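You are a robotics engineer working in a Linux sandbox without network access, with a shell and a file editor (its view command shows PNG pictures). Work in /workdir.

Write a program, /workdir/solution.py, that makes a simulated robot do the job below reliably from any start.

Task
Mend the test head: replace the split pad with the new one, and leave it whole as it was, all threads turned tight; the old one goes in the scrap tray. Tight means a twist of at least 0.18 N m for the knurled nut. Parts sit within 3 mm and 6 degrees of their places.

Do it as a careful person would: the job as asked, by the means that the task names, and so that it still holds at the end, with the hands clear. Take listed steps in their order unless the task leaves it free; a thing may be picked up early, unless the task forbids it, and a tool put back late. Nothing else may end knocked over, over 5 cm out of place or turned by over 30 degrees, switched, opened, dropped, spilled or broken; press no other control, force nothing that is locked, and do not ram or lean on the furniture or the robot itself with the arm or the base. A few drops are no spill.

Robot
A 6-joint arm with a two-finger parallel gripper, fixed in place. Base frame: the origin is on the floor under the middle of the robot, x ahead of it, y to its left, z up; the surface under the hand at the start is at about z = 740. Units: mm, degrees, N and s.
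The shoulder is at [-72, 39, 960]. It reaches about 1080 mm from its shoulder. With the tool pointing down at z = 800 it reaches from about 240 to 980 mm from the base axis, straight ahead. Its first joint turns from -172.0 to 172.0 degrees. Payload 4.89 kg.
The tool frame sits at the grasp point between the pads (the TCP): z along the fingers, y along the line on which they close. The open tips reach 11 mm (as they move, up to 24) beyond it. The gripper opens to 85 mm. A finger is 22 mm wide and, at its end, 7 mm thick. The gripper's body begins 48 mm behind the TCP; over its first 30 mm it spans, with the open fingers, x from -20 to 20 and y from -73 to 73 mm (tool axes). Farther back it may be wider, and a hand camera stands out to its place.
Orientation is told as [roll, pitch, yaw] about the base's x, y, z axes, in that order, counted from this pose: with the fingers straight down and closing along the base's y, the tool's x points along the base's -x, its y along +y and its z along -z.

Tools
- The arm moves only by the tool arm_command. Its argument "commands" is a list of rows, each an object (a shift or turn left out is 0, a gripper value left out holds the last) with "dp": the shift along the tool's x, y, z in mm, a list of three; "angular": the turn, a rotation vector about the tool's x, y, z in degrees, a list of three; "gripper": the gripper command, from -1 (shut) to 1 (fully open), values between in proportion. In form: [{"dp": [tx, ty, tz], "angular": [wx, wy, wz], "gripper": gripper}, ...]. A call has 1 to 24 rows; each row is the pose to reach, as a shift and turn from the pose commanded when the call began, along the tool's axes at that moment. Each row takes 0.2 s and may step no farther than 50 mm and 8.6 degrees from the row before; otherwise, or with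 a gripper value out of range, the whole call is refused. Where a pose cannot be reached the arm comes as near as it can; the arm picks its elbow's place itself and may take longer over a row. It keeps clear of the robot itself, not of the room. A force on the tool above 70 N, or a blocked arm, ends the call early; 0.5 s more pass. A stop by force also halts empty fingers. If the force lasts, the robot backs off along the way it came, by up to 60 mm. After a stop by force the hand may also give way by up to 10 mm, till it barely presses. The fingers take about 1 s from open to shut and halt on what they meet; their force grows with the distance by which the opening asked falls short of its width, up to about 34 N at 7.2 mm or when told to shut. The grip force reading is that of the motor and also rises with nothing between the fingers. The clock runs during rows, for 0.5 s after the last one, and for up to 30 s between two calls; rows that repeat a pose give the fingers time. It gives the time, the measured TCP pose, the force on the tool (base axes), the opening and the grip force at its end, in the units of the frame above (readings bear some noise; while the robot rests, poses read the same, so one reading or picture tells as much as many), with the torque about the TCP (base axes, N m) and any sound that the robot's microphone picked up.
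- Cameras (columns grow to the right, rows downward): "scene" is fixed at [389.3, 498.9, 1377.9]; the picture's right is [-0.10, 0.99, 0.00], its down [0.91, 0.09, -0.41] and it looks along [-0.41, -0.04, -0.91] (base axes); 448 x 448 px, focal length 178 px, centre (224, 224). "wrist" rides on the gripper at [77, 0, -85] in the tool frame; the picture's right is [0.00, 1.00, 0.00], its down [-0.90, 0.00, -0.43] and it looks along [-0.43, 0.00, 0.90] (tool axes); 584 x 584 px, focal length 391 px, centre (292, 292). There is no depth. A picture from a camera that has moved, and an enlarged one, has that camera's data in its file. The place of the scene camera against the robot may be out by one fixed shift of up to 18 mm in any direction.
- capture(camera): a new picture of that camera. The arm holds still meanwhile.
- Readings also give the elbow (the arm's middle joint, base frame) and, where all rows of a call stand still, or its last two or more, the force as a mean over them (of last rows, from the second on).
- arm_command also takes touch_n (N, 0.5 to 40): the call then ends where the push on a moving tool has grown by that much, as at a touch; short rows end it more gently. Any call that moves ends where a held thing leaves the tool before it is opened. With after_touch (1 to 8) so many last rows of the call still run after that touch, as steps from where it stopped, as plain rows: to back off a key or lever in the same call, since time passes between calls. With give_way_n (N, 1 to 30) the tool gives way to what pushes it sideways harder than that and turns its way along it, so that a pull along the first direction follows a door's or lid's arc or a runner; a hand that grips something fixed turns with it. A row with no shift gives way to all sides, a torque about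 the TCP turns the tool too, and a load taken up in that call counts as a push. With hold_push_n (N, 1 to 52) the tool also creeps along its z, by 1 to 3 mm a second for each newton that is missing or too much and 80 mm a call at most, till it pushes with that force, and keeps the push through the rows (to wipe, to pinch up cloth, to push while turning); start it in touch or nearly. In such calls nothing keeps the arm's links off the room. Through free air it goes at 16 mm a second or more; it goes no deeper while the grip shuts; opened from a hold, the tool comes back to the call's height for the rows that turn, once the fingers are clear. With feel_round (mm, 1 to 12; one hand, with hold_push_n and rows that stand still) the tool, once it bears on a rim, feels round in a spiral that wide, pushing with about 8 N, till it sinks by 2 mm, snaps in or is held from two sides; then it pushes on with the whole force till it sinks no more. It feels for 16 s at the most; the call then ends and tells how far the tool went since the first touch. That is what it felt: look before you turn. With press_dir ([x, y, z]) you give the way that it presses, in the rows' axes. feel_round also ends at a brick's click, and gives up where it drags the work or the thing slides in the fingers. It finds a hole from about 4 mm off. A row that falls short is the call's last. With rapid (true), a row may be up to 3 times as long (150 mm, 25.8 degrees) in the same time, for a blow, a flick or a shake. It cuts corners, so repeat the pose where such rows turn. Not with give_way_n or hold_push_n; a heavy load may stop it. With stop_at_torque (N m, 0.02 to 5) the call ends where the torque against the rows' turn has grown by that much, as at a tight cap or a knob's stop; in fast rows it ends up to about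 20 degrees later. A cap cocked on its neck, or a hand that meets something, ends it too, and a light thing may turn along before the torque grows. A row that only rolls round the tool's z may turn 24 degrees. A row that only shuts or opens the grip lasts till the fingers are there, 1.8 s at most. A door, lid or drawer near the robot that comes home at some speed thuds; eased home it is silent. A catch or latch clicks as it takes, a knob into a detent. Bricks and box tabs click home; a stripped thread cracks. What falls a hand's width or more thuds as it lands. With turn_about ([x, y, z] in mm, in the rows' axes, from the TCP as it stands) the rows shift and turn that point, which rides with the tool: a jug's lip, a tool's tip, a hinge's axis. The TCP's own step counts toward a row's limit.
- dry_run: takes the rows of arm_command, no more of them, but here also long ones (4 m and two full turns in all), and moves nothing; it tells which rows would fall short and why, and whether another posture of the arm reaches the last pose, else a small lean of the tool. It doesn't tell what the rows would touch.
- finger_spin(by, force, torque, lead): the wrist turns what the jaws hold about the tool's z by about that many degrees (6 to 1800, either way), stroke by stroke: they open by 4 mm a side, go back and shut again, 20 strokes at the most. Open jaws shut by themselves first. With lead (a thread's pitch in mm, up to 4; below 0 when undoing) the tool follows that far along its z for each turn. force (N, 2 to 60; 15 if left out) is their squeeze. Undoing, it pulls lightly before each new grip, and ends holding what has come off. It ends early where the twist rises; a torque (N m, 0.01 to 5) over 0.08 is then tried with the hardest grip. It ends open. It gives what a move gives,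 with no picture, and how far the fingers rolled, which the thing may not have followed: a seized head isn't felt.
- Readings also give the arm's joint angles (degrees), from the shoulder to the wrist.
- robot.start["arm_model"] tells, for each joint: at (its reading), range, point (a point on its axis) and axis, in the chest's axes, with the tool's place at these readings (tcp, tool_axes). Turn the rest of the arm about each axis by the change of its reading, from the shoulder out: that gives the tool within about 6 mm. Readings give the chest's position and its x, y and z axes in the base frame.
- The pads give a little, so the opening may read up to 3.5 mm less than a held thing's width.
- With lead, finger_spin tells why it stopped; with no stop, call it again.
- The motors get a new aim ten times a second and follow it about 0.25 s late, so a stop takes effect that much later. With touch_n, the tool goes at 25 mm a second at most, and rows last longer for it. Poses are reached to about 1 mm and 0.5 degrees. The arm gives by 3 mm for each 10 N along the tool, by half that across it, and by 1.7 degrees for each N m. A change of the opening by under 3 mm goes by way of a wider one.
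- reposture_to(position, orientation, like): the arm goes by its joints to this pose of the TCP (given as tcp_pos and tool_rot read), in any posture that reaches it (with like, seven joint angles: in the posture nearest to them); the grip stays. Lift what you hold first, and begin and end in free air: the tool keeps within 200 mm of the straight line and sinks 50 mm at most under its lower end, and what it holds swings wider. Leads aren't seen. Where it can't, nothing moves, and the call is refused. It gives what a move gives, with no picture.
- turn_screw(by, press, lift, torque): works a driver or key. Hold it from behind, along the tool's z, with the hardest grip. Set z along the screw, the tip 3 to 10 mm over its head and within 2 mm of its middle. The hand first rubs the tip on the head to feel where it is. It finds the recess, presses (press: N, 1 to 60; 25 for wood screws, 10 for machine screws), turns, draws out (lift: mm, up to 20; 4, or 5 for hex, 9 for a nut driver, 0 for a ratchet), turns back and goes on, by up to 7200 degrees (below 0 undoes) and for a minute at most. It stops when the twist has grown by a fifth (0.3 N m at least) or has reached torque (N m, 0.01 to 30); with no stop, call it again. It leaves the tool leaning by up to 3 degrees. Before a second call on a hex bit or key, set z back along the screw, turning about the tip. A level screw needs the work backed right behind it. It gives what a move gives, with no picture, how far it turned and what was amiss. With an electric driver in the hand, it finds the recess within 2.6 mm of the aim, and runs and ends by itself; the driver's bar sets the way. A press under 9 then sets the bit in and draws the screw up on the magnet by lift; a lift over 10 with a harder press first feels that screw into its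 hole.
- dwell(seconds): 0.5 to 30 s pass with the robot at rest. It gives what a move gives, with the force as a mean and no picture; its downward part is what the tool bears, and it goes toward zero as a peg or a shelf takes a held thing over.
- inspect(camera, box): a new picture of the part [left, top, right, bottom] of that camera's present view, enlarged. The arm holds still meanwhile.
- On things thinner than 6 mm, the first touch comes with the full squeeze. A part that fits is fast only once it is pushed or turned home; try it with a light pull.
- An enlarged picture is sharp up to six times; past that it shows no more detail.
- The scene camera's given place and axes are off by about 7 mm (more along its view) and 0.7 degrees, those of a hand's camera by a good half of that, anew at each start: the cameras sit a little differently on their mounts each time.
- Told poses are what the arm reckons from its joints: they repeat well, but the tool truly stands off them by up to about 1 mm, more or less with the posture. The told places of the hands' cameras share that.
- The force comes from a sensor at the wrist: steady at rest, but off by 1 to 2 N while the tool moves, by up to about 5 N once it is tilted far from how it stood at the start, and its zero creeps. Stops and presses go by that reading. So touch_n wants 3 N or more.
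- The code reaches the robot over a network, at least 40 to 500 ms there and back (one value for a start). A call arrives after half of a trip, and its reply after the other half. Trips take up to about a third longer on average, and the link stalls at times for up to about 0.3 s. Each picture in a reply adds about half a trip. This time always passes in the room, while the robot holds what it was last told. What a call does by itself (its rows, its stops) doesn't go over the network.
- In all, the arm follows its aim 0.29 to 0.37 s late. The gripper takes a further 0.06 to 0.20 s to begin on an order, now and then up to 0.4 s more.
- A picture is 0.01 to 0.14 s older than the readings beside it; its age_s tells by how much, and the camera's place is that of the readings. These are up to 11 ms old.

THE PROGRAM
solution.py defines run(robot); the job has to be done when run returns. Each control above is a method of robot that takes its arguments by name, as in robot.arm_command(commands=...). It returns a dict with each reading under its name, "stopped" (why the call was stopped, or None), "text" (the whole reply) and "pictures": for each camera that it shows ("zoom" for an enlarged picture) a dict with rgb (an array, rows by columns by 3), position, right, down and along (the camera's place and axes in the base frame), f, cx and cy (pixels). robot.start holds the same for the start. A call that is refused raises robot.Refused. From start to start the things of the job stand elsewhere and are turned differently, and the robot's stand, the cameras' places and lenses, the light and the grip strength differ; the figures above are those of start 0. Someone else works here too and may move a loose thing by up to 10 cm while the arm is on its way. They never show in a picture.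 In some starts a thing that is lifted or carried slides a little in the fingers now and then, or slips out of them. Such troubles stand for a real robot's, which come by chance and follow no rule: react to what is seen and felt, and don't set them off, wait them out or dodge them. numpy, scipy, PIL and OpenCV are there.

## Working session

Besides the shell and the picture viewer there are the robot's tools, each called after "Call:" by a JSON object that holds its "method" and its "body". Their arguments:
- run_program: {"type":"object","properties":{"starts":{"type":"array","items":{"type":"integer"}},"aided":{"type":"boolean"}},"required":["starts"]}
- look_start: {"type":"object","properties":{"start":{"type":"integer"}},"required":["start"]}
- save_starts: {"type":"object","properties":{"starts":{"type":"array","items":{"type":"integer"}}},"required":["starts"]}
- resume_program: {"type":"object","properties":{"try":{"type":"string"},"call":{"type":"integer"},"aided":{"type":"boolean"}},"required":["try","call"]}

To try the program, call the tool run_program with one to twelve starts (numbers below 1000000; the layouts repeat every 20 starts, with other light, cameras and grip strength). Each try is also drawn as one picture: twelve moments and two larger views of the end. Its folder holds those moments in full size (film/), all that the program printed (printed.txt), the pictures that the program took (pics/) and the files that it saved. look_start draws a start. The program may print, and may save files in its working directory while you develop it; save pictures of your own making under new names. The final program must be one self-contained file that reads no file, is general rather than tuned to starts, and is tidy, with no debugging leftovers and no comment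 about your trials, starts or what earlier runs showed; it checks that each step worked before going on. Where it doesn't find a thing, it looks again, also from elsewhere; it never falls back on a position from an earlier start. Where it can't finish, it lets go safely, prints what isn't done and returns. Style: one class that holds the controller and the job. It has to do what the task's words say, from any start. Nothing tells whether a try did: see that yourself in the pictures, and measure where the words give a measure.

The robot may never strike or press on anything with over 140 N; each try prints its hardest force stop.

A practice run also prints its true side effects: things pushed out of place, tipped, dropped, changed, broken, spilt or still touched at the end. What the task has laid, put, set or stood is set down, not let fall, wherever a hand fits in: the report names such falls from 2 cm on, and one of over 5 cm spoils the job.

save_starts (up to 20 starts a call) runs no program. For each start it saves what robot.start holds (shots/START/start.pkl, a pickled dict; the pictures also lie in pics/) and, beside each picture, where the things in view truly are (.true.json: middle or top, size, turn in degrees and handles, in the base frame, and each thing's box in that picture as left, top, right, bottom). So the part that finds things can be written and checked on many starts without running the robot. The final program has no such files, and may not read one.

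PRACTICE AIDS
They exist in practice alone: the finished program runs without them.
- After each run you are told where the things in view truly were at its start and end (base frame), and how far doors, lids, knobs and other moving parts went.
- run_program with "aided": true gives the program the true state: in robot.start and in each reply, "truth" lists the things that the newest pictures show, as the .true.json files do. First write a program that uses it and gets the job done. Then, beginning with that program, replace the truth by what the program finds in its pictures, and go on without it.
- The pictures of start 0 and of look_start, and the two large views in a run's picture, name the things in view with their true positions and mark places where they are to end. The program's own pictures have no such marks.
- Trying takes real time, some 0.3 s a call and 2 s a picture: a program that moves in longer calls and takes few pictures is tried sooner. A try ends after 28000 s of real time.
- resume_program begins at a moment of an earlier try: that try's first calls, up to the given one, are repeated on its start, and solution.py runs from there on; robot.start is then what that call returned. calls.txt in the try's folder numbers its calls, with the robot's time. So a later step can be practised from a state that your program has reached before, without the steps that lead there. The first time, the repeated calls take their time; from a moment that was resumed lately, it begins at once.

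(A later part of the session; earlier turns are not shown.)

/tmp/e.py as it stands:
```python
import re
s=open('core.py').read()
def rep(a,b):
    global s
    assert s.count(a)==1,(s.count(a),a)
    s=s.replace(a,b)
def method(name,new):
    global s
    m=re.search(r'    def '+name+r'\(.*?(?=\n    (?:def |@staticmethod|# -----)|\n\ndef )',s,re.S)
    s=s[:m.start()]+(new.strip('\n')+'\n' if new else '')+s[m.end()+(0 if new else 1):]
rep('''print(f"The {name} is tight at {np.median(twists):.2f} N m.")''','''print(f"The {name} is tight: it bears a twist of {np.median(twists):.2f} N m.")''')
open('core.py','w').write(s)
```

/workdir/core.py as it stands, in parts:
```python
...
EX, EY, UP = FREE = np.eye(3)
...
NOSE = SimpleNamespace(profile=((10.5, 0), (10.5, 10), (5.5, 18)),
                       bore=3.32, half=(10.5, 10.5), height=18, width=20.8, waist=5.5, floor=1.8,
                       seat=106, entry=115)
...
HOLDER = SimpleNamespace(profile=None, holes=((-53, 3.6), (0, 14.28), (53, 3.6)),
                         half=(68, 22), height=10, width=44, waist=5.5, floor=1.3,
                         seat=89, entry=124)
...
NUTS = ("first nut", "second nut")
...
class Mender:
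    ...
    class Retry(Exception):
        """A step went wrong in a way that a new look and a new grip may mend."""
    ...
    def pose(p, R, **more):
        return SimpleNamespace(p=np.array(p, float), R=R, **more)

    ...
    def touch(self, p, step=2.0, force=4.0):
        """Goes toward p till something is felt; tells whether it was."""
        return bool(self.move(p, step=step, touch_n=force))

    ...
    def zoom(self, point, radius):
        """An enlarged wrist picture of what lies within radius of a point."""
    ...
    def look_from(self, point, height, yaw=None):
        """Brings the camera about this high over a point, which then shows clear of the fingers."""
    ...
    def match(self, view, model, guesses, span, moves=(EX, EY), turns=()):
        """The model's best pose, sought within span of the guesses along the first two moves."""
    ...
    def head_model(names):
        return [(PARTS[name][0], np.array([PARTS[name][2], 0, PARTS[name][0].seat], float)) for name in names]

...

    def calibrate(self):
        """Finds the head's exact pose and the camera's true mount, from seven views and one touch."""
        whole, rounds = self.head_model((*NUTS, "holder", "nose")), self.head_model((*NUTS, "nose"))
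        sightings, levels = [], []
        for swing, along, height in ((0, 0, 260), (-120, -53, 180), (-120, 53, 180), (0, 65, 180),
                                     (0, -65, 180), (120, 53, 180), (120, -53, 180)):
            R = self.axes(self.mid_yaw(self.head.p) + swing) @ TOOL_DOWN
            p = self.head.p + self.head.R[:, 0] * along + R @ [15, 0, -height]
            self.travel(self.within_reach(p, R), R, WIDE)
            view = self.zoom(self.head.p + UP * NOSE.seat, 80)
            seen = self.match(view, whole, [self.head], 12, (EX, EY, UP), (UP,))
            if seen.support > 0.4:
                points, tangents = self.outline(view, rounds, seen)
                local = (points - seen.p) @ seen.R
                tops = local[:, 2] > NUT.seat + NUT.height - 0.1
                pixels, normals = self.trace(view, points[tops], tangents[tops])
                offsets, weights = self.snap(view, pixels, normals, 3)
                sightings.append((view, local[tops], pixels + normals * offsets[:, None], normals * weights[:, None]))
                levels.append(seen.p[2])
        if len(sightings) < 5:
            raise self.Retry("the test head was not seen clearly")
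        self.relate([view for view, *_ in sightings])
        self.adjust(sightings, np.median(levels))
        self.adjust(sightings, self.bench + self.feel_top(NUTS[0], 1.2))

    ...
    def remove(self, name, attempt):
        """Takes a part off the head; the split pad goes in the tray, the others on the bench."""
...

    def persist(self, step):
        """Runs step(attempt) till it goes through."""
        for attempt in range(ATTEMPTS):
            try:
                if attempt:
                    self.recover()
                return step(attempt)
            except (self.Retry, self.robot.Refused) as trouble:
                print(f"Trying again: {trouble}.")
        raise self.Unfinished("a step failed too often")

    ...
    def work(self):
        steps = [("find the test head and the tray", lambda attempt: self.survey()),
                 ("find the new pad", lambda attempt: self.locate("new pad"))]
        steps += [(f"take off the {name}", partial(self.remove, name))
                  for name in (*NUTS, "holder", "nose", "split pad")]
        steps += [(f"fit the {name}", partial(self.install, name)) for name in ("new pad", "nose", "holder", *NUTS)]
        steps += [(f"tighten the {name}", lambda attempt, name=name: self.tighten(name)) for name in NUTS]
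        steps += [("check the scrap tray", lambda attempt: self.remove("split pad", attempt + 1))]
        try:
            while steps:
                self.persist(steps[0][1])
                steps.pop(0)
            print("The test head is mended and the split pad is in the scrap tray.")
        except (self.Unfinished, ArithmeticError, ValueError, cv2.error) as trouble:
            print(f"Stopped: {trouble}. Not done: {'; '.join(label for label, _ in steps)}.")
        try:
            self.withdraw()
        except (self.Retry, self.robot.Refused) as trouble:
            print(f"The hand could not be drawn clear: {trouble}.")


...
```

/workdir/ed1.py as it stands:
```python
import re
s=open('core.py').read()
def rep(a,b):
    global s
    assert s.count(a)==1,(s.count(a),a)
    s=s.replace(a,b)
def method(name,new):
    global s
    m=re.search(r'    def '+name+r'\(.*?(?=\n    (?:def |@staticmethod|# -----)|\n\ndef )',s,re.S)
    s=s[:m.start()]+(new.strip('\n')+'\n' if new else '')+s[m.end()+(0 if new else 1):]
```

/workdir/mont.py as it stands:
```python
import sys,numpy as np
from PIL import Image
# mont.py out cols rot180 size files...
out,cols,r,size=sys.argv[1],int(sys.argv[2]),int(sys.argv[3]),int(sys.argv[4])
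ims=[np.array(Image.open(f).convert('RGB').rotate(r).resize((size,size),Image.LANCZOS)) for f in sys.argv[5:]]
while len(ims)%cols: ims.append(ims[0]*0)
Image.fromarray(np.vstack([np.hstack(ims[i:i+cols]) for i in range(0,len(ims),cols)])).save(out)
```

```bash
cd /workdir && cat ed1.py - > /tmp/e.py <<'EOF'
rep('''    def calibrate(self):
        """Finds the head's exact pose and the camera's true mount, from seven views and one touch."""
        whole, rounds = self.head_model((*NUTS, "holder", "nose")), self.head_model((*NUTS, "nose"))
        sightings, levels = [], []
''','''    def see_head(self):
        """An enlarged picture of the assembled head, and the pose at which it shows there."""
        view, model = self.zoom(self.head.p + UP * NOSE.seat, 80), self.head_model((*NUTS, "holder", "nose"))
        guesses = [self.pose(self.head.p + UP * rise, self.head.R) for rise in range(-16, 17, 8)]
        rough = self.match(view, model, guesses, 36, FREE, (UP,))
        return view, self.match(view, model, [rough], 8, FREE, (UP,))

    def calibrate(self):
        """Finds the head's exact pose and the camera's true mount, from seven views and one touch."""
        rounds, sightings, levels = self.head_model((*NUTS, "nose")), [], []
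''')
rep('''            view = self.zoom(self.head.p + UP * NOSE.seat, 80)
            seen = self.match(view, whole, [self.head], 12, (EX, EY, UP), (UP,))
''','''            view, seen = self.see_head()
''')
rep('''    def persist(self, step):
''','''    def check_head(self):
        self.look_from(self.head.p + UP * HOLDER.seat, 220)
        seen = self.see_head()[1]
        if seen.support < 0.4 or np.abs(seen.p - self.head.p).max() > 3:
            raise self.Retry("the test head does not look whole")

    def persist(self, step):
''')
rep('''self.remove("split pad", attempt + 1))]
''','''self.remove("split pad", attempt + 1)),
                  ("check the test head", lambda attempt: self.check_head())]
''')
open('core.py','w').write(s)
EOF
python3 /tmp/e.py; cd runs/037_start2002/pics; python3 /workdir/mont.py /tmp/a.png 5 0 260 121_zoom.png 123_zoom.png 125_wrist.png 126_zoom.png 128_zoom.png 131_zoom.png 133_zoom.png 150_wrist.png 203_wrist.png 204_zoom.png 206_zoom.png 211_wrist.png 213_wrist.png 214_zoom.png 216_zoom.png 223_wrist.png 224_zoom.png 226_zoom.png 230_zoom.png 240_zoom.png
```

```text
(no output)
```

View /tmp/a.png

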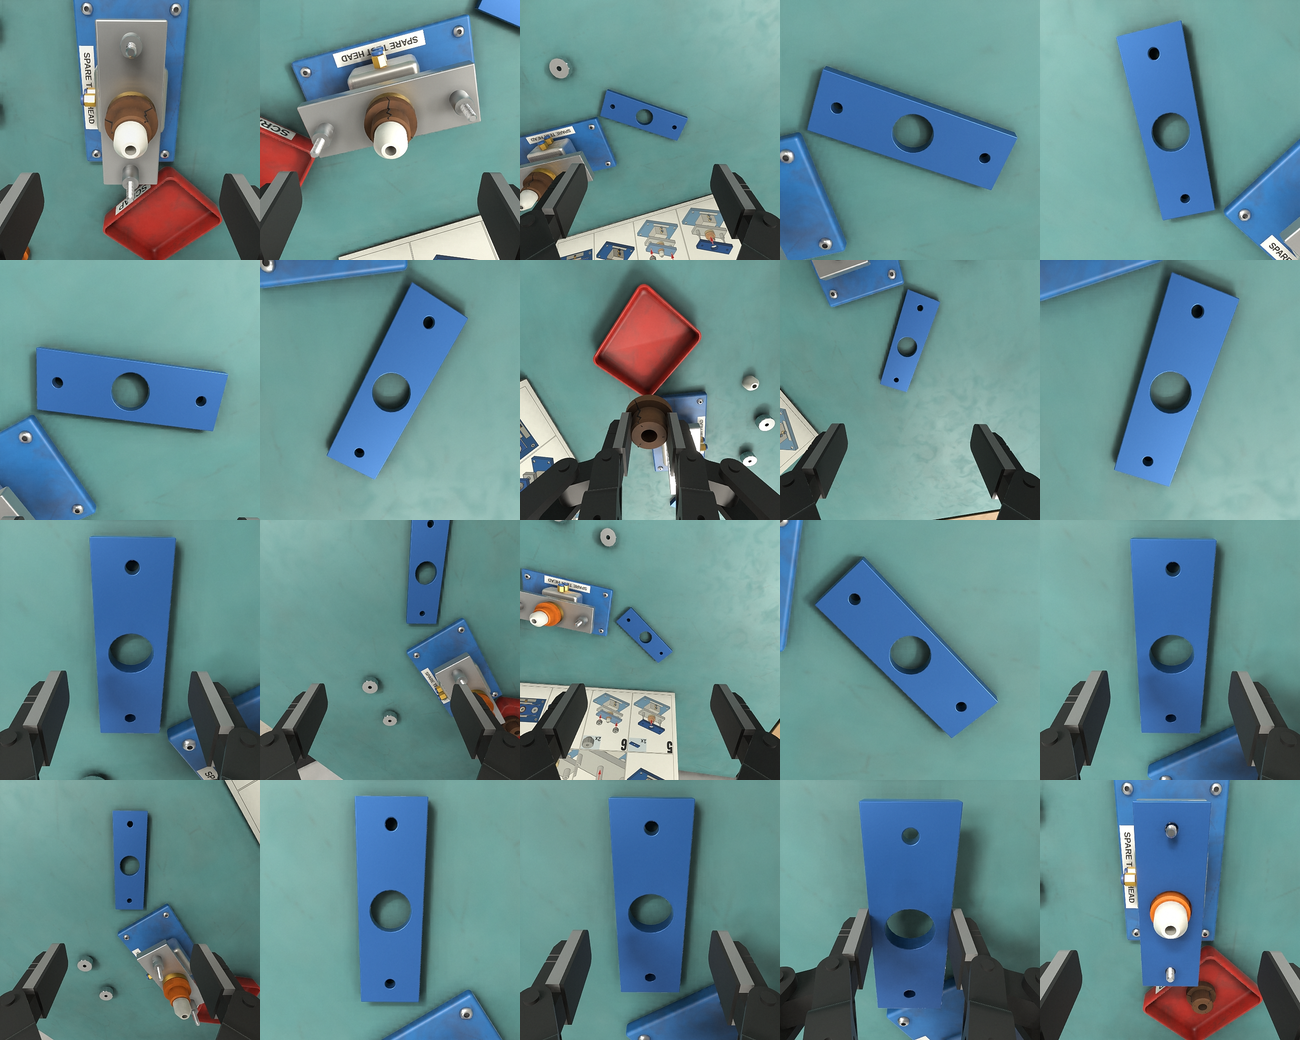

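```bash
cd /workdir && for d in 029_start114 029_start118 029_start231 036_start40 029_start116 023_start107; do echo "== $d"; grep -B4 -A7 -m1 "slipped" runs/$d/log.txt | grep -v TRUTH | sed -E 's/ s-1.00\/-1.00//g; s/ +/ /g' | cut -c1-170; done; grep -l slipped runs/*/printed.txt | wc -l
```

```text
== 029_start114
 c84 {'touch_n': 4.0} [199.9, 579.8, 766.6] [0.0, -0.2, -173.3] F[0.4, 0.3, 0.5] Tz0.01 op27.6 in row 6: the force on the tool changed by
 [236 c86] set_down [200. 580. 739.5] -> True 
[236 c86] == remove holder 0
 c91 {} [120.4, 692.2, 793.6] [0.0, 0.0, 0.1] F[0.6, 0.5, 0.6] Tz0.01 op0.0 in row 13: the held thing left the tool; t
Trying again: the holder slipped out of the fingers.
[253 c91] == recover
[256 c92] == remove holder 1
 [258 c95] see_lying holder <[120.77 692.15 739.5 ] yaw0.0 tilt0.0> -> <[119.92 692.07 739.5 ] yaw0.1 tilt0.0 s0.77/0.66> True 
[258 c95] == remove nose 0
 c99 {'touch_n': 35} [328.1, 685.4, 886.2] [0.0, 0.1, 0.1] F[0.4, 0.3, -0.5] Tz0.0 op20.8 heard: pop
 c102 {'touch_n': 4.0} [444.3, 572.0, 765.2] [0.0, 0.1, 0.1] F[0.4, 0.5, 0.7] Tz0.02 op20.8 in row 6: the force on the tool changed by
 [277 c104] set_down [444. 572. 739.5] -> True 
== 029_start118
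 c84 {'touch_n': 4.0} [223.8, 655.8, 765.8] [-0.2, 0.0, -176.4] F[0.2, 0.2, 0.9] Tz0.01 op28.0 in row 6: the force on the tool changed by
 [244 c86] set_down [224. 656. 739.] -> True 
[244 c86] == remove holder 0
 c91 {} [568.2, 568.3, 793.9] [-0.1, 0.1, 0.1] F[0.2, 0.4, 0.7] Tz0.02 op0.0 in row 13: the held thing left the tool; t
Trying again: the holder slipped out of the fingers.
[261 c91] == recover
[265 c92] == remove holder 1
 [267 c95] see_lying holder <[569.64 567.29 739. ] yaw-182.3 tilt0.0> -> <[569. 567.16 739. ] yaw-182.3 tilt0.0 s0.77/0.65> True 
[267 c95] == remove nose 0
 c99 {'touch_n': 35} [378.0, 684.3, 884.9] [0.1, -0.2, 0.1] F[-0.1, 0.1, 0.3] Tz0.0 op20.8 heard: pop
 c102 {'touch_n': 4.0} [231.7, 576.1, 765.3] [-0.2, -0.1, 0.2] F[-0.1, 0.5, 1.2] Tz0.02 op20.8 in row 6: the force on the tool changed by
 [287 c104] set_down [232. 576. 739.] -> True 
== 029_start231
 c82 {'touch_n': 4.0} [328.1, 543.8, 767.0] [0.1, 0.0, -170.3] F[-0.4, 0.7, 0.7] Tz0.0 op27.4 in row 6: the force on the tool changed by
 [251 c84] set_down [328. 544. 740.1] -> True 
[251 c84] == remove holder 0
 c89 {} [84.4, 576.4, 795.2] [-0.1, -0.1, 0.0] F[0.3, 0.1, 0.1] Tz0.01 op0.0 in row 13: the held thing left the tool; t heard: thud
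Trying again: the holder slipped out of the fingers.
[269 c89] == recover
[273 c90] == remove holder 1
 [275 c93] see_lying holder <[ 84.57 578.59 740.1 ] yaw-180.1 tilt0.0> -> <[ 83.62 578.44 740.1 ] yaw-180.0 tilt0.0 s0.75/0.65> True 
[275 c93] == remove nose 0
 c97 {'touch_n': 35} [278.0, 685.2, 886.3] [0.2, -0.1, 0.0] F[-0.3, -0.1, -0.6] Tz-0.02 op20.7 heard: pop
 c100 {'touch_n': 4.0} [128.0, 667.7, 766.1] [0.0, 0.0, 0.0] F[-0.6, 0.4, 0.1] Tz0.01 op20.7 in row 6: the force on the tool changed by
 [297 c102] set_down [128. 668. 740.1] -> True 
== 036_start40
 c84 {'touch_n': 4.0} [268.0, 540.2, 764.3] [0.0, -0.1, -166.9] F[0.0, 0.5, 0.6] Tz0.02 op26.8 in row 7: the force on the tool changed by
 [240 c86] set_down [268. 540. 739.9] -> True 
[240 c86] == remove holder 0
 c91 {} [48.3, 555.8, 795.3] [-0.1, -0.2, 0.0] F[-0.6, -1.1, 0.0] Tz0.02 op0.0 in row 13: the held thing left the tool; t
Trying again: the holder slipped out of the fingers.
[257 c91] == recover
[261 c92] == remove holder 1
 [263 c95] see_lying holder <[ 49.66 561.86 739.9 ] yaw0.6 tilt0.0> -> <[ 48.88 561.65 739.9 ] yaw0.5 tilt0.0 s0.72/0.62> True 
[263 c95] == remove nose 0
 c99 {'touch_n': 35} [227.6, 684.5, 885.8] [0.0, 0.2, 0.1] F[-0.5, -0.5, 0.0] Tz0.01 op20.8 heard: pop
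 c102 {'touch_n': 4.0} [75.9, 652.3, 765.6] [-0.1, -0.2, 0.0] F[-0.7, -0.7, 0.2] Tz0.02 op20.8 in row 5: the force on the tool changed by
== 029_start116
[345 c136] == install nose 0
 [347 c139] see_lying nose <[174.14 684.28 740.4 ] yaw0.3 tilt0.0> -> <[175.58 684.15 740.4 ] yaw0.3 tilt0.0 s0.83/0.75> True 
 [359 c144] pick_up nose -> None 
 [359 c145] see_held -> None [ 0.2 0.18 24.92] lean 0.1 s0.88
Trying again: the nose slipped out of the fingers.
[362 c146] == recover
 c147 {'touch_n': 15} [328.0, 684.9, 897.1] [0.0, -0.1, 0.1] F[0.0, -0.1, -0.2] Tz0.0 op0.0 in row 1: the held thing left the tool; th
[363 c147] == install nose 1
 [366 c151] see_on_head nose -> None 
 [372 c156] see_lying nose <[101.36 715.71 740.4 ] yaw-196.5 tilt0.0> -> <[ 97.54 717.62 740.4 ] yaw-196.5 tilt0.0 s0.74/0.60> True 
 [384 c161] pick_up nose -> None 
 [384 c162] see_held -> None [-0.33 0.1 25.68] lean -0.2 s0.86
== 023_start107
 [308 c123] see_lying new pad <[359.99 539.88 739.9 ] yaw0.5 tilt0.0> -> <[362.09 539.98 739.9 ] yaw0.5 tilt0.0 s0.83/0.80> True 
 [318 c128] pick_up new pad -> None 
 [318 c129] see_held -> None [-0.11 -0.06 35.11] lean 0.3 s0.80
 c130 {} [326.8, 735.2, 905.9] [-0.3, 0.6, 0.1] F[0.3, -0.4, -0.7] Tz0.01 op0.0 in row 10: the held thing left the tool; t heard: thud
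Trying again: the new pad slipped out of the fingers.
[321 c130] == recover
[324 c131] == install new pad
 [325 c133] see_on_head new pad -> None 
 [327 c136] see_lying new pad <[348.44 626.69 739.9 ] yaw-269.5 tilt0.0> -> <[351.85 622.76 739.9 ] yaw-269.5 tilt0.0 s0.81/0.74> True 
 [338 c141] pick_up new pad -> None 
 [338 c142] see_held -> None [-0.02 -0.09 34.42] lean 0.1 s0.83
 [340 c144] see_held -> None [-0.04 -0.07 34.5 ] lean 0.0 s0.84
18
```

```bash
cd /workdir && python3 -c "import core" && awk 'length>120' core.py; cp core.py solution.py; cp core.py core_v8.py; md5sum solution.py
```

```text
eda2d94b0cca841da569cf5d27b3da9b  solution.py
```

Call:
{"method": "run_program", "body": {"starts": [3004,3005,3006,3007,3008,3009,3010,3011,3012,3013,3015,1012]}}

```text
start 3004: the program ran to its end; ended at 792 s after 373 calls; force stops 0; side effects: none; picture: runs/038_start3004/film.png
truly, at the start (base frame, mm): backing ring middle [328.0, 635.0, 816.0], turned 0.0 degrees; new pad middle [302.0, 495.0, 752.0], turned 90.0 degrees; pad holder middle [328.0, 635.0, 834.0], turned 0.0 degrees; centring nose middle [328.0, 635.0, 855.0], turned 0.0 degrees; knurled nut middle [275.0, 635.0, 848.0], turned 0.0 degrees; knurled nut middle [381.0, 635.0, 848.0], turned 0.0 degrees; split pad middle [328.0, 635.0, 832.0], turned 0.0 degrees; scrap top [522.0, 570.0, 744.0], turned 71.0 degrees
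truly, at the end (base frame, mm): new pad middle [328.0, 634.0, 832.0], turned 95.0 degrees; pad holder middle [327.0, 634.0, 834.0], turned 0.0 degrees; centring nose middle [328.0, 635.0, 855.0], turned 0.0 degrees; knurled nut middle [275.0, 635.0, 847.0], turned 123.0 degrees; knurled nut middle [381.0, 635.0, 847.0], turned -168.0 degrees; split pad middle [523.0, 570.0, 756.0], turned 0.0 degrees; scrap top [522.0, 570.0, 744.0], turned 71.0 degrees; scrap tray middle [522.0, 570.0, 753.0], turned 71.0 degrees; leaflet middle [440.0, 882.0, 873.0], turned -16.0 degrees
Trying again: the new pad is no longer where it was seen.
The first nut is tight: it bears a twist of 0.34 N m.
The second nut is tight: it bears a twist of 0.33 N m.
The test head is mended and the split pad is in the scrap tray.

start 3005: the program ran to its end; ended at 830 s after 343 calls; force stops 0; side effects: none; picture: runs/038_start3005/film.png
truly, at the start (base frame, mm): backing ring middle [328.0, 635.0, 816.0], turned 0.0 degrees; new pad middle [470.0, 524.0, 752.0], turned -93.0 degrees; pad holder middle [328.0, 635.0, 834.0], turned 0.0 degrees; centring nose middle [328.0, 635.0, 855.0], turned 0.0 degrees; knurled nut middle [275.0, 635.0, 848.0], turned 0.0 degrees; knurled nut middle [381.0, 635.0, 848.0], turned 0.0 degrees; split pad middle [328.0, 635.0, 832.0], turned 0.0 degrees; scrap top [479.0, 669.0, 744.0], turned 82.0 degrees; scrap tray middle [479.0, 669.0, 753.0], turned 82.0 degrees
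truly, at the end (base frame, mm): new pad middle [328.0, 635.0, 832.0], turned -93.0 degrees; pad holder middle [327.0, 634.0, 834.0], turned 0.0 degrees; centring nose middle [328.0, 635.0, 855.0], turned 0.0 degrees; knurled nut middle [275.0, 635.0, 847.0], turned 125.0 degrees; knurled nut middle [381.0, 635.0, 848.0], turned 150.0 degrees; split pad middle [479.0, 669.0, 756.0], turned 0.0 degrees; scrap top [479.0, 669.0, 744.0], turned 82.0 degrees; scrap tray middle [479.0, 669.0, 753.0], turned 82.0 degrees; leaflet middle [460.0, 1000.0, 873.0], turned 2.0 degrees
Trying again: the holder slipped out of the fingers.
The first nut is tight: it bears a twist of 0.34 N m.
The second nut is tight: it bears a twist of 0.39 N m.
The test head is mended and the split pad is in the scrap tray.

start 3006: the program ran to its end; ended at 805 s after 361 calls; force stops 0; side effects: none; picture: runs/038_start3006/film.png
truly, at the start (base frame, mm): new pad middle [461.0, 695.0, 752.0], turned 50.0 degrees; pad holder middle [278.0, 735.0, 834.0], turned 0.0 degrees; scrap top [498.0, 795.0, 744.0], turned 0.0 degrees; scrap tray middle [498.0, 795.0, 753.0], turned 0.0 degrees
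truly, at the end (base frame, mm): new pad middle [278.0, 735.0, 832.0], turned 49.0 degrees; pad holder middle [278.0, 734.0, 834.0], turned 0.0 degrees; centring nose middle [278.0, 735.0, 855.0], turned 1.0 degrees; knurled nut middle [225.0, 735.0, 847.0], turned 132.0 degrees; knurled nut middle [331.0, 735.0, 847.0], turned 151.0 degrees; split pad middle [499.0, 795.0, 756.0], turned 0.0 degrees; scrap top [498.0, 795.0, 744.0], turned 0.0 degrees; leaflet middle [169.0, 931.0, 873.0], turned 17.0 degrees; scrap tray middle [498.0, 795.0, 753.0], turned 0.0 degrees
The first nut is tight: it bears a twist of 0.33 N m.
The second nut is tight: it bears a twist of 0.38 N m.
The test head is mended and the split pad is in the scrap tray.

start 3007: the program ran to its end; ended at 767 s after 369 calls; force stops 0; side effects: none; picture: runs/038_start3007/film.png
truly, at the start (base frame, mm): new pad middle [362.0, 539.0, 752.0], turned -152.0 degrees; pad holder middle [328.0, 735.0, 834.0], turned 0.0 degrees
truly, at the end (base frame, mm): new pad middle [328.0, 734.0, 832.0], turned -145.0 degrees; pad holder middle [327.0, 734.0, 834.0], turned 0.0 degrees; centring nose middle [328.0, 735.0, 855.0], turned 0.0 degrees; knurled nut middle [275.0, 735.0, 847.0], turned 127.0 degrees; knurled nut middle [381.0, 735.0, 848.0], turned 152.0 degrees; split pad middle [546.0, 794.0, 756.0], turned 3.0 degrees; scrap top [548.0, 795.0, 744.0], turned 0.0 degrees; leaflet middle [251.0, 947.0, 873.0], turned -5.0 degrees; scrap tray middle [548.0, 795.0, 753.0], turned 0.0 degrees
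Trying again: the new pad is no longer where it was seen.
The first nut is tight: it bears a twist of 0.35 N m.
The second nut is tight: it bears a twist of 0.35 N m.
The test head is mended and the split pad is in the scrap tray.

start 3008: the program ran to its end; ended at 816 s after 380 calls; force stops 0; side effects: none; picture: runs/038_start3008/film.png
truly, at the start (base frame, mm): new pad middle [253.0, 791.0, 752.0], turned -2.0 degrees; pad holder middle [378.0, 685.0, 834.0], turned 0.0 degrees; centring nose middle [378.0, 685.0, 855.0], turned 0.0 degrees; knurled nut middle [325.0, 685.0, 848.0], turned 0.0 degrees; knurled nut middle [431.0, 685.0, 848.0], turned 0.0 degrees; split pad middle [378.0, 685.0, 832.0], turned 0.0 degrees; scrap top [598.0, 745.0, 744.0], turned 0.0 degrees
truly, at the end (base frame, mm): new pad middle [378.0, 684.0, 832.0], turned -14.0 degrees; pad holder middle [378.0, 684.0, 833.0], turned 0.0 degrees; centring nose middle [378.0, 685.0, 855.0], turned 0.0 degrees; knurled nut middle [325.0, 685.0, 847.0], turned 121.0 degrees; knurled nut middle [431.0, 685.0, 847.0], turned 140.0 degrees; split pad middle [597.0, 745.0, 756.0], turned 3.0 degrees; scrap top [598.0, 745.0, 744.0], turned 0.0 degrees; scrap tray middle [598.0, 745.0, 753.0], turned 0.0 degrees; leaflet middle [373.0, 993.0, 873.0], turned -2.0 degrees
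Trying again: the holder slipped out of the fingers.
Trying again: the hand had no room round the holder.
The first nut is tight: it bears a twist of 0.42 N m.
The second nut is tight: it bears a twist of 0.36 N m.
The test head is mended and the split pad is in the scrap tray.

start 3009: the program ran to its end; ended at 868 s after 386 calls; force stops 0; side effects: none; picture: runs/038_start3009/film.png
truly, at the start (base frame, mm): new pad middle [446.0, 554.0, 752.0], turned -120.0 degrees; pad holder middle [328.0, 685.0, 834.0], turned 0.0 degrees; centring nose middle [328.0, 685.0, 855.0], turned 0.0 degrees; knurled nut middle [275.0, 685.0, 848.0], turned 0.0 degrees; knurled nut middle [381.0, 685.0, 848.0], turned 0.0 degrees; split pad middle [328.0, 685.0, 832.0], turned 0.0 degrees; scrap top [567.0, 607.0, 744.0], turned 167.0 degrees
truly, at the end (base frame, mm): new pad middle [328.0, 684.0, 832.0], turned -120.0 degrees; pad holder middle [327.0, 684.0, 834.0], turned 0.0 degrees; centring nose middle [328.0, 685.0, 855.0], turned 61.0 degrees; knurled nut middle [275.0, 685.0, 847.0], turned 127.0 degrees; knurled nut middle [381.0, 685.0, 848.0], turned 147.0 degrees; split pad middle [567.0, 607.0, 756.0], turned 0.0 degrees; scrap top [567.0, 607.0, 744.0], turned 167.0 degrees; scrap tray middle [567.0, 607.0, 753.0], turned 167.0 degrees; leaflet middle [365.0, 994.0, 873.0], turned -6.0 degrees
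Trying again: the nose slipped out of the fingers.
The first nut is tight: it bears a twist of 0.34 N m.
The second nut is tight: it bears a twist of 0.36 N m.
The test head is mended and the split pad is in the scrap tray.

start 3010: the program ran to its end; ended at 854 s after 345 calls; force stops 0; side effects: none; picture: runs/038_start3010/film.png
truly, at the start (base frame, mm): new pad middle [179.0, 771.0, 752.0], turned 24.0 degrees; pad holder middle [178.0, 685.0, 834.0], turned 0.0 degrees; centring nose middle [178.0, 685.0, 855.0], turned 0.0 degrees; knurled nut middle [125.0, 685.0, 848.0], turned 0.0 degrees; knurled nut middle [231.0, 685.0, 848.0], turned 0.0 degrees; split pad middle [178.0, 685.0, 832.0], turned 0.0 degrees; scrap top [410.0, 643.0, 744.0], turned -130.0 degrees
truly, at the end (base frame, mm): new pad middle [178.0, 685.0, 832.0], turned 35.0 degrees; pad holder middle [177.0, 684.0, 834.0], turned 0.0 degrees; centring nose middle [178.0, 685.0, 855.0], turned 15.0 degrees; knurled nut middle [125.0, 685.0, 847.0], turned 128.0 degrees; knurled nut middle [231.0, 685.0, 847.0], turned 146.0 degrees; split pad middle [411.0, 643.0, 756.0], turned 0.0 degrees; scrap top [410.0, 643.0, 744.0], turned -130.0 degrees; leaflet middle [143.0, 935.0, 873.0], turned -5.0 degrees; scrap tray middle [410.0, 643.0, 753.0], turned -130.0 degrees
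The first nut is tight: it bears a twist of 0.35 N m.
The second nut is tight: it bears a twist of 0.38 N m.
The test head is mended and the split pad is in the scrap tray.

start 3011: the program ran to its end; ended at 765 s after 358 calls; force stops 0; side effects: none; picture: runs/038_start3011/film.png
truly, at the start (base frame, mm): backing ring middle [278.0, 685.0, 816.0], turned 0.0 degrees; new pad middle [363.0, 869.0, 752.0], turned 79.0 degrees; pad holder middle [278.0, 685.0, 834.0], turned 0.0 degrees; centring nose middle [278.0, 685.0, 855.0], turned 0.0 degrees; knurled nut middle [225.0, 685.0, 848.0], turned 0.0 degrees; knurled nut middle [331.0, 685.0, 848.0], turned 0.0 degrees; split pad middle [278.0, 685.0, 832.0], turned 0.0 degrees; scrap top [455.0, 628.0, 744.0], turned 97.0 degrees
truly, at the end (base frame, mm): new pad middle [278.0, 684.0, 832.0], turned 79.0 degrees; pad holder middle [278.0, 684.0, 834.0], turned 0.0 degrees; centring nose middle [278.0, 685.0, 855.0], turned 0.0 degrees; knurled nut middle [225.0, 685.0, 847.0], turned 38.0 degrees; knurled nut middle [331.0, 685.0, 847.0], turned 144.0 degrees; split pad middle [456.0, 629.0, 756.0], turned 0.0 degrees; scrap top [455.0, 628.0, 744.0], turned 97.0 degrees; scrap tray middle [455.0, 628.0, 753.0], turned 97.0 degrees; leaflet middle [359.0, 1039.0, 873.0], turned 5.0 degrees
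The first nut is tight: it bears a twist of 0.35 N m.
The second nut is tight: it bears a twist of 0.35 N m.
The test head is mended and the split pad is in the scrap tray.

start 3012: the program ran to its end; ended at 848 s after 365 calls; force stops 0; side effects: none; picture: runs/038_start3012/film.png
truly, at the start (base frame, mm): backing ring middle [228.0, 685.0, 816.0], turned 0.0 degrees; new pad middle [267.0, 797.0, 752.0], turned 172.0 degrees; pad holder middle [228.0, 685.0, 834.0], turned 0.0 degrees; centring nose middle [228.0, 685.0, 855.0], turned 0.0 degrees; knurled nut middle [175.0, 685.0, 848.0], turned 0.0 degrees; knurled nut middle [281.0, 685.0, 848.0], turned 0.0 degrees; split pad middle [228.0, 685.0, 832.0], turned 0.0 degrees; scrap top [391.0, 724.0, 744.0], turned -8.0 degrees; scrap tray middle [391.0, 724.0, 753.0], turned -8.0 degrees
truly, at the end (base frame, mm): new pad middle [228.0, 684.0, 832.0], turned 172.0 degrees; pad holder middle [227.0, 684.0, 834.0], turned 0.0 degrees; centring nose middle [228.0, 685.0, 855.0], turned 0.0 degrees; knurled nut middle [175.0, 685.0, 847.0], turned 129.0 degrees; knurled nut middle [281.0, 685.0, 847.0], turned 149.0 degrees; scrap tray middle [391.0, 724.0, 753.0], turned -8.0 degrees; leaflet middle [289.0, 1033.0, 873.0], turned -1.0 degrees
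The first nut is tight: it bears a twist of 0.35 N m.
The second nut is tight: it bears a twist of 0.33 N m.
The test head is mended and the split pad is in the scrap tray.

start 3013: the program ran to its end; ended at 775 s after 355 calls; force stops 0; side effects: none; picture: runs/038_start3013/film.png
truly, at the start (base frame, mm): new pad middle [456.0, 621.0, 752.0], turned 61.0 degrees; pad holder middle [278.0, 685.0, 834.0], turned 0.0 degrees; centring nose middle [278.0, 685.0, 855.0], turned 0.0 degrees; knurled nut middle [225.0, 685.0, 848.0], turned 0.0 degrees; knurled nut middle [331.0, 685.0, 848.0], turned 0.0 degrees; split pad middle [278.0, 685.0, 832.0], turned 0.0 degrees; scrap top [498.0, 745.0, 744.0], turned 0.0 degrees
truly, at the end (base frame, mm): new pad middle [278.0, 684.0, 832.0], turned 61.0 degrees; pad holder middle [277.0, 684.0, 834.0], turned 0.0 degrees; centring nose middle [278.0, 685.0, 855.0], turned 0.0 degrees; knurled nut middle [225.0, 685.0, 847.0], turned 133.0 degrees; knurled nut middle [331.0, 685.0, 847.0], turned 149.0 degrees; split pad middle [498.0, 745.0, 756.0], turned 0.0 degrees; scrap top [498.0, 745.0, 744.0], turned 0.0 degrees; scrap tray middle [498.0, 745.0, 753.0], turned 0.0 degrees; leaflet middle [352.0, 970.0, 873.0], turned -1.0 degrees
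The first nut is tight: it bears a twist of 0.34 N m.
The second nut is tight: it bears a twist of 0.35 N m.
The test head is mended and the split pad is in the scrap tray.

start 3015: the program ran to its end; ended at 772 s after 356 calls; force stops 0; side effects: none; picture: runs/038_start3015/film.png
truly, at the start (base frame, mm): new pad middle [445.0, 383.0, 752.0], turned 67.0 degrees; pad holder middle [278.0, 535.0, 834.0], turned 0.0 degrees; centring nose middle [278.0, 535.0, 855.0], turned 0.0 degrees; knurled nut middle [225.0, 535.0, 848.0], turned 0.0 degrees; knurled nut middle [331.0, 535.0, 848.0], turned 0.0 degrees; split pad middle [278.0, 535.0, 832.0], turned 0.0 degrees; scrap top [498.0, 595.0, 744.0], turned 0.0 degrees
truly, at the end (base frame, mm): new pad middle [278.0, 534.0, 832.0], turned 67.0 degrees; pad holder middle [277.0, 534.0, 834.0], turned 0.0 degrees; centring nose middle [278.0, 535.0, 855.0], turned 0.0 degrees; knurled nut middle [225.0, 535.0, 847.0], turned 129.0 degrees; knurled nut middle [331.0, 535.0, 847.0], turned 147.0 degrees; split pad middle [499.0, 595.0, 756.0], turned 0.0 degrees; scrap top [498.0, 595.0, 744.0], turned 0.0 degrees; scrap tray middle [498.0, 595.0, 753.0], turned 0.0 degrees; leaflet middle [402.0, 831.0, 873.0], turned -18.0 degrees
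The first nut is tight: it bears a twist of 0.32 N m.
The second nut is tight: it bears a twist of 0.37 N m.
The test head is mended and the split pad is in the scrap tray.

start 1012: the program ran to its end; ended at 761 s after 362 calls; force stops 0; side effects: none; picture: runs/038_start1012/film.png
truly, at the start (base frame, mm): new pad middle [267.0, 797.0, 752.0], turned 172.0 degrees; pad holder middle [228.0, 685.0, 834.0], turned 0.0 degrees; centring nose middle [228.0, 685.0, 855.0], turned 0.0 degrees; knurled nut middle [175.0, 685.0, 848.0], turned 0.0 degrees; knurled nut middle [281.0, 685.0, 848.0], turned 0.0 degrees; scrap top [391.0, 724.0, 744.0], turned -7.0 degrees
truly, at the end (base frame, mm): new pad middle [228.0, 685.0, 832.0], turned 172.0 degrees; pad holder middle [227.0, 684.0, 834.0], turned 0.0 degrees; centring nose middle [228.0, 685.0, 855.0], turned -15.0 degrees; knurled nut middle [175.0, 685.0, 847.0], turned 129.0 degrees; knurled nut middle [281.0, 685.0, 847.0], turned 142.0 degrees; split pad middle [390.0, 724.0, 756.0], turned 0.0 degrees; scrap top [391.0, 724.0, 744.0], turned -7.0 degrees; scrap tray middle [391.0, 724.0, 753.0], turned -7.0 degrees; leaflet middle [289.0, 1033.0, 873.0], turned -1.0 degrees
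The first nut is tight: it bears a twist of 0.35 N m.
The second nut is tight: it bears a twist of 0.37 N m.
The test head is mended and the split pad is in the scrap tray.
```

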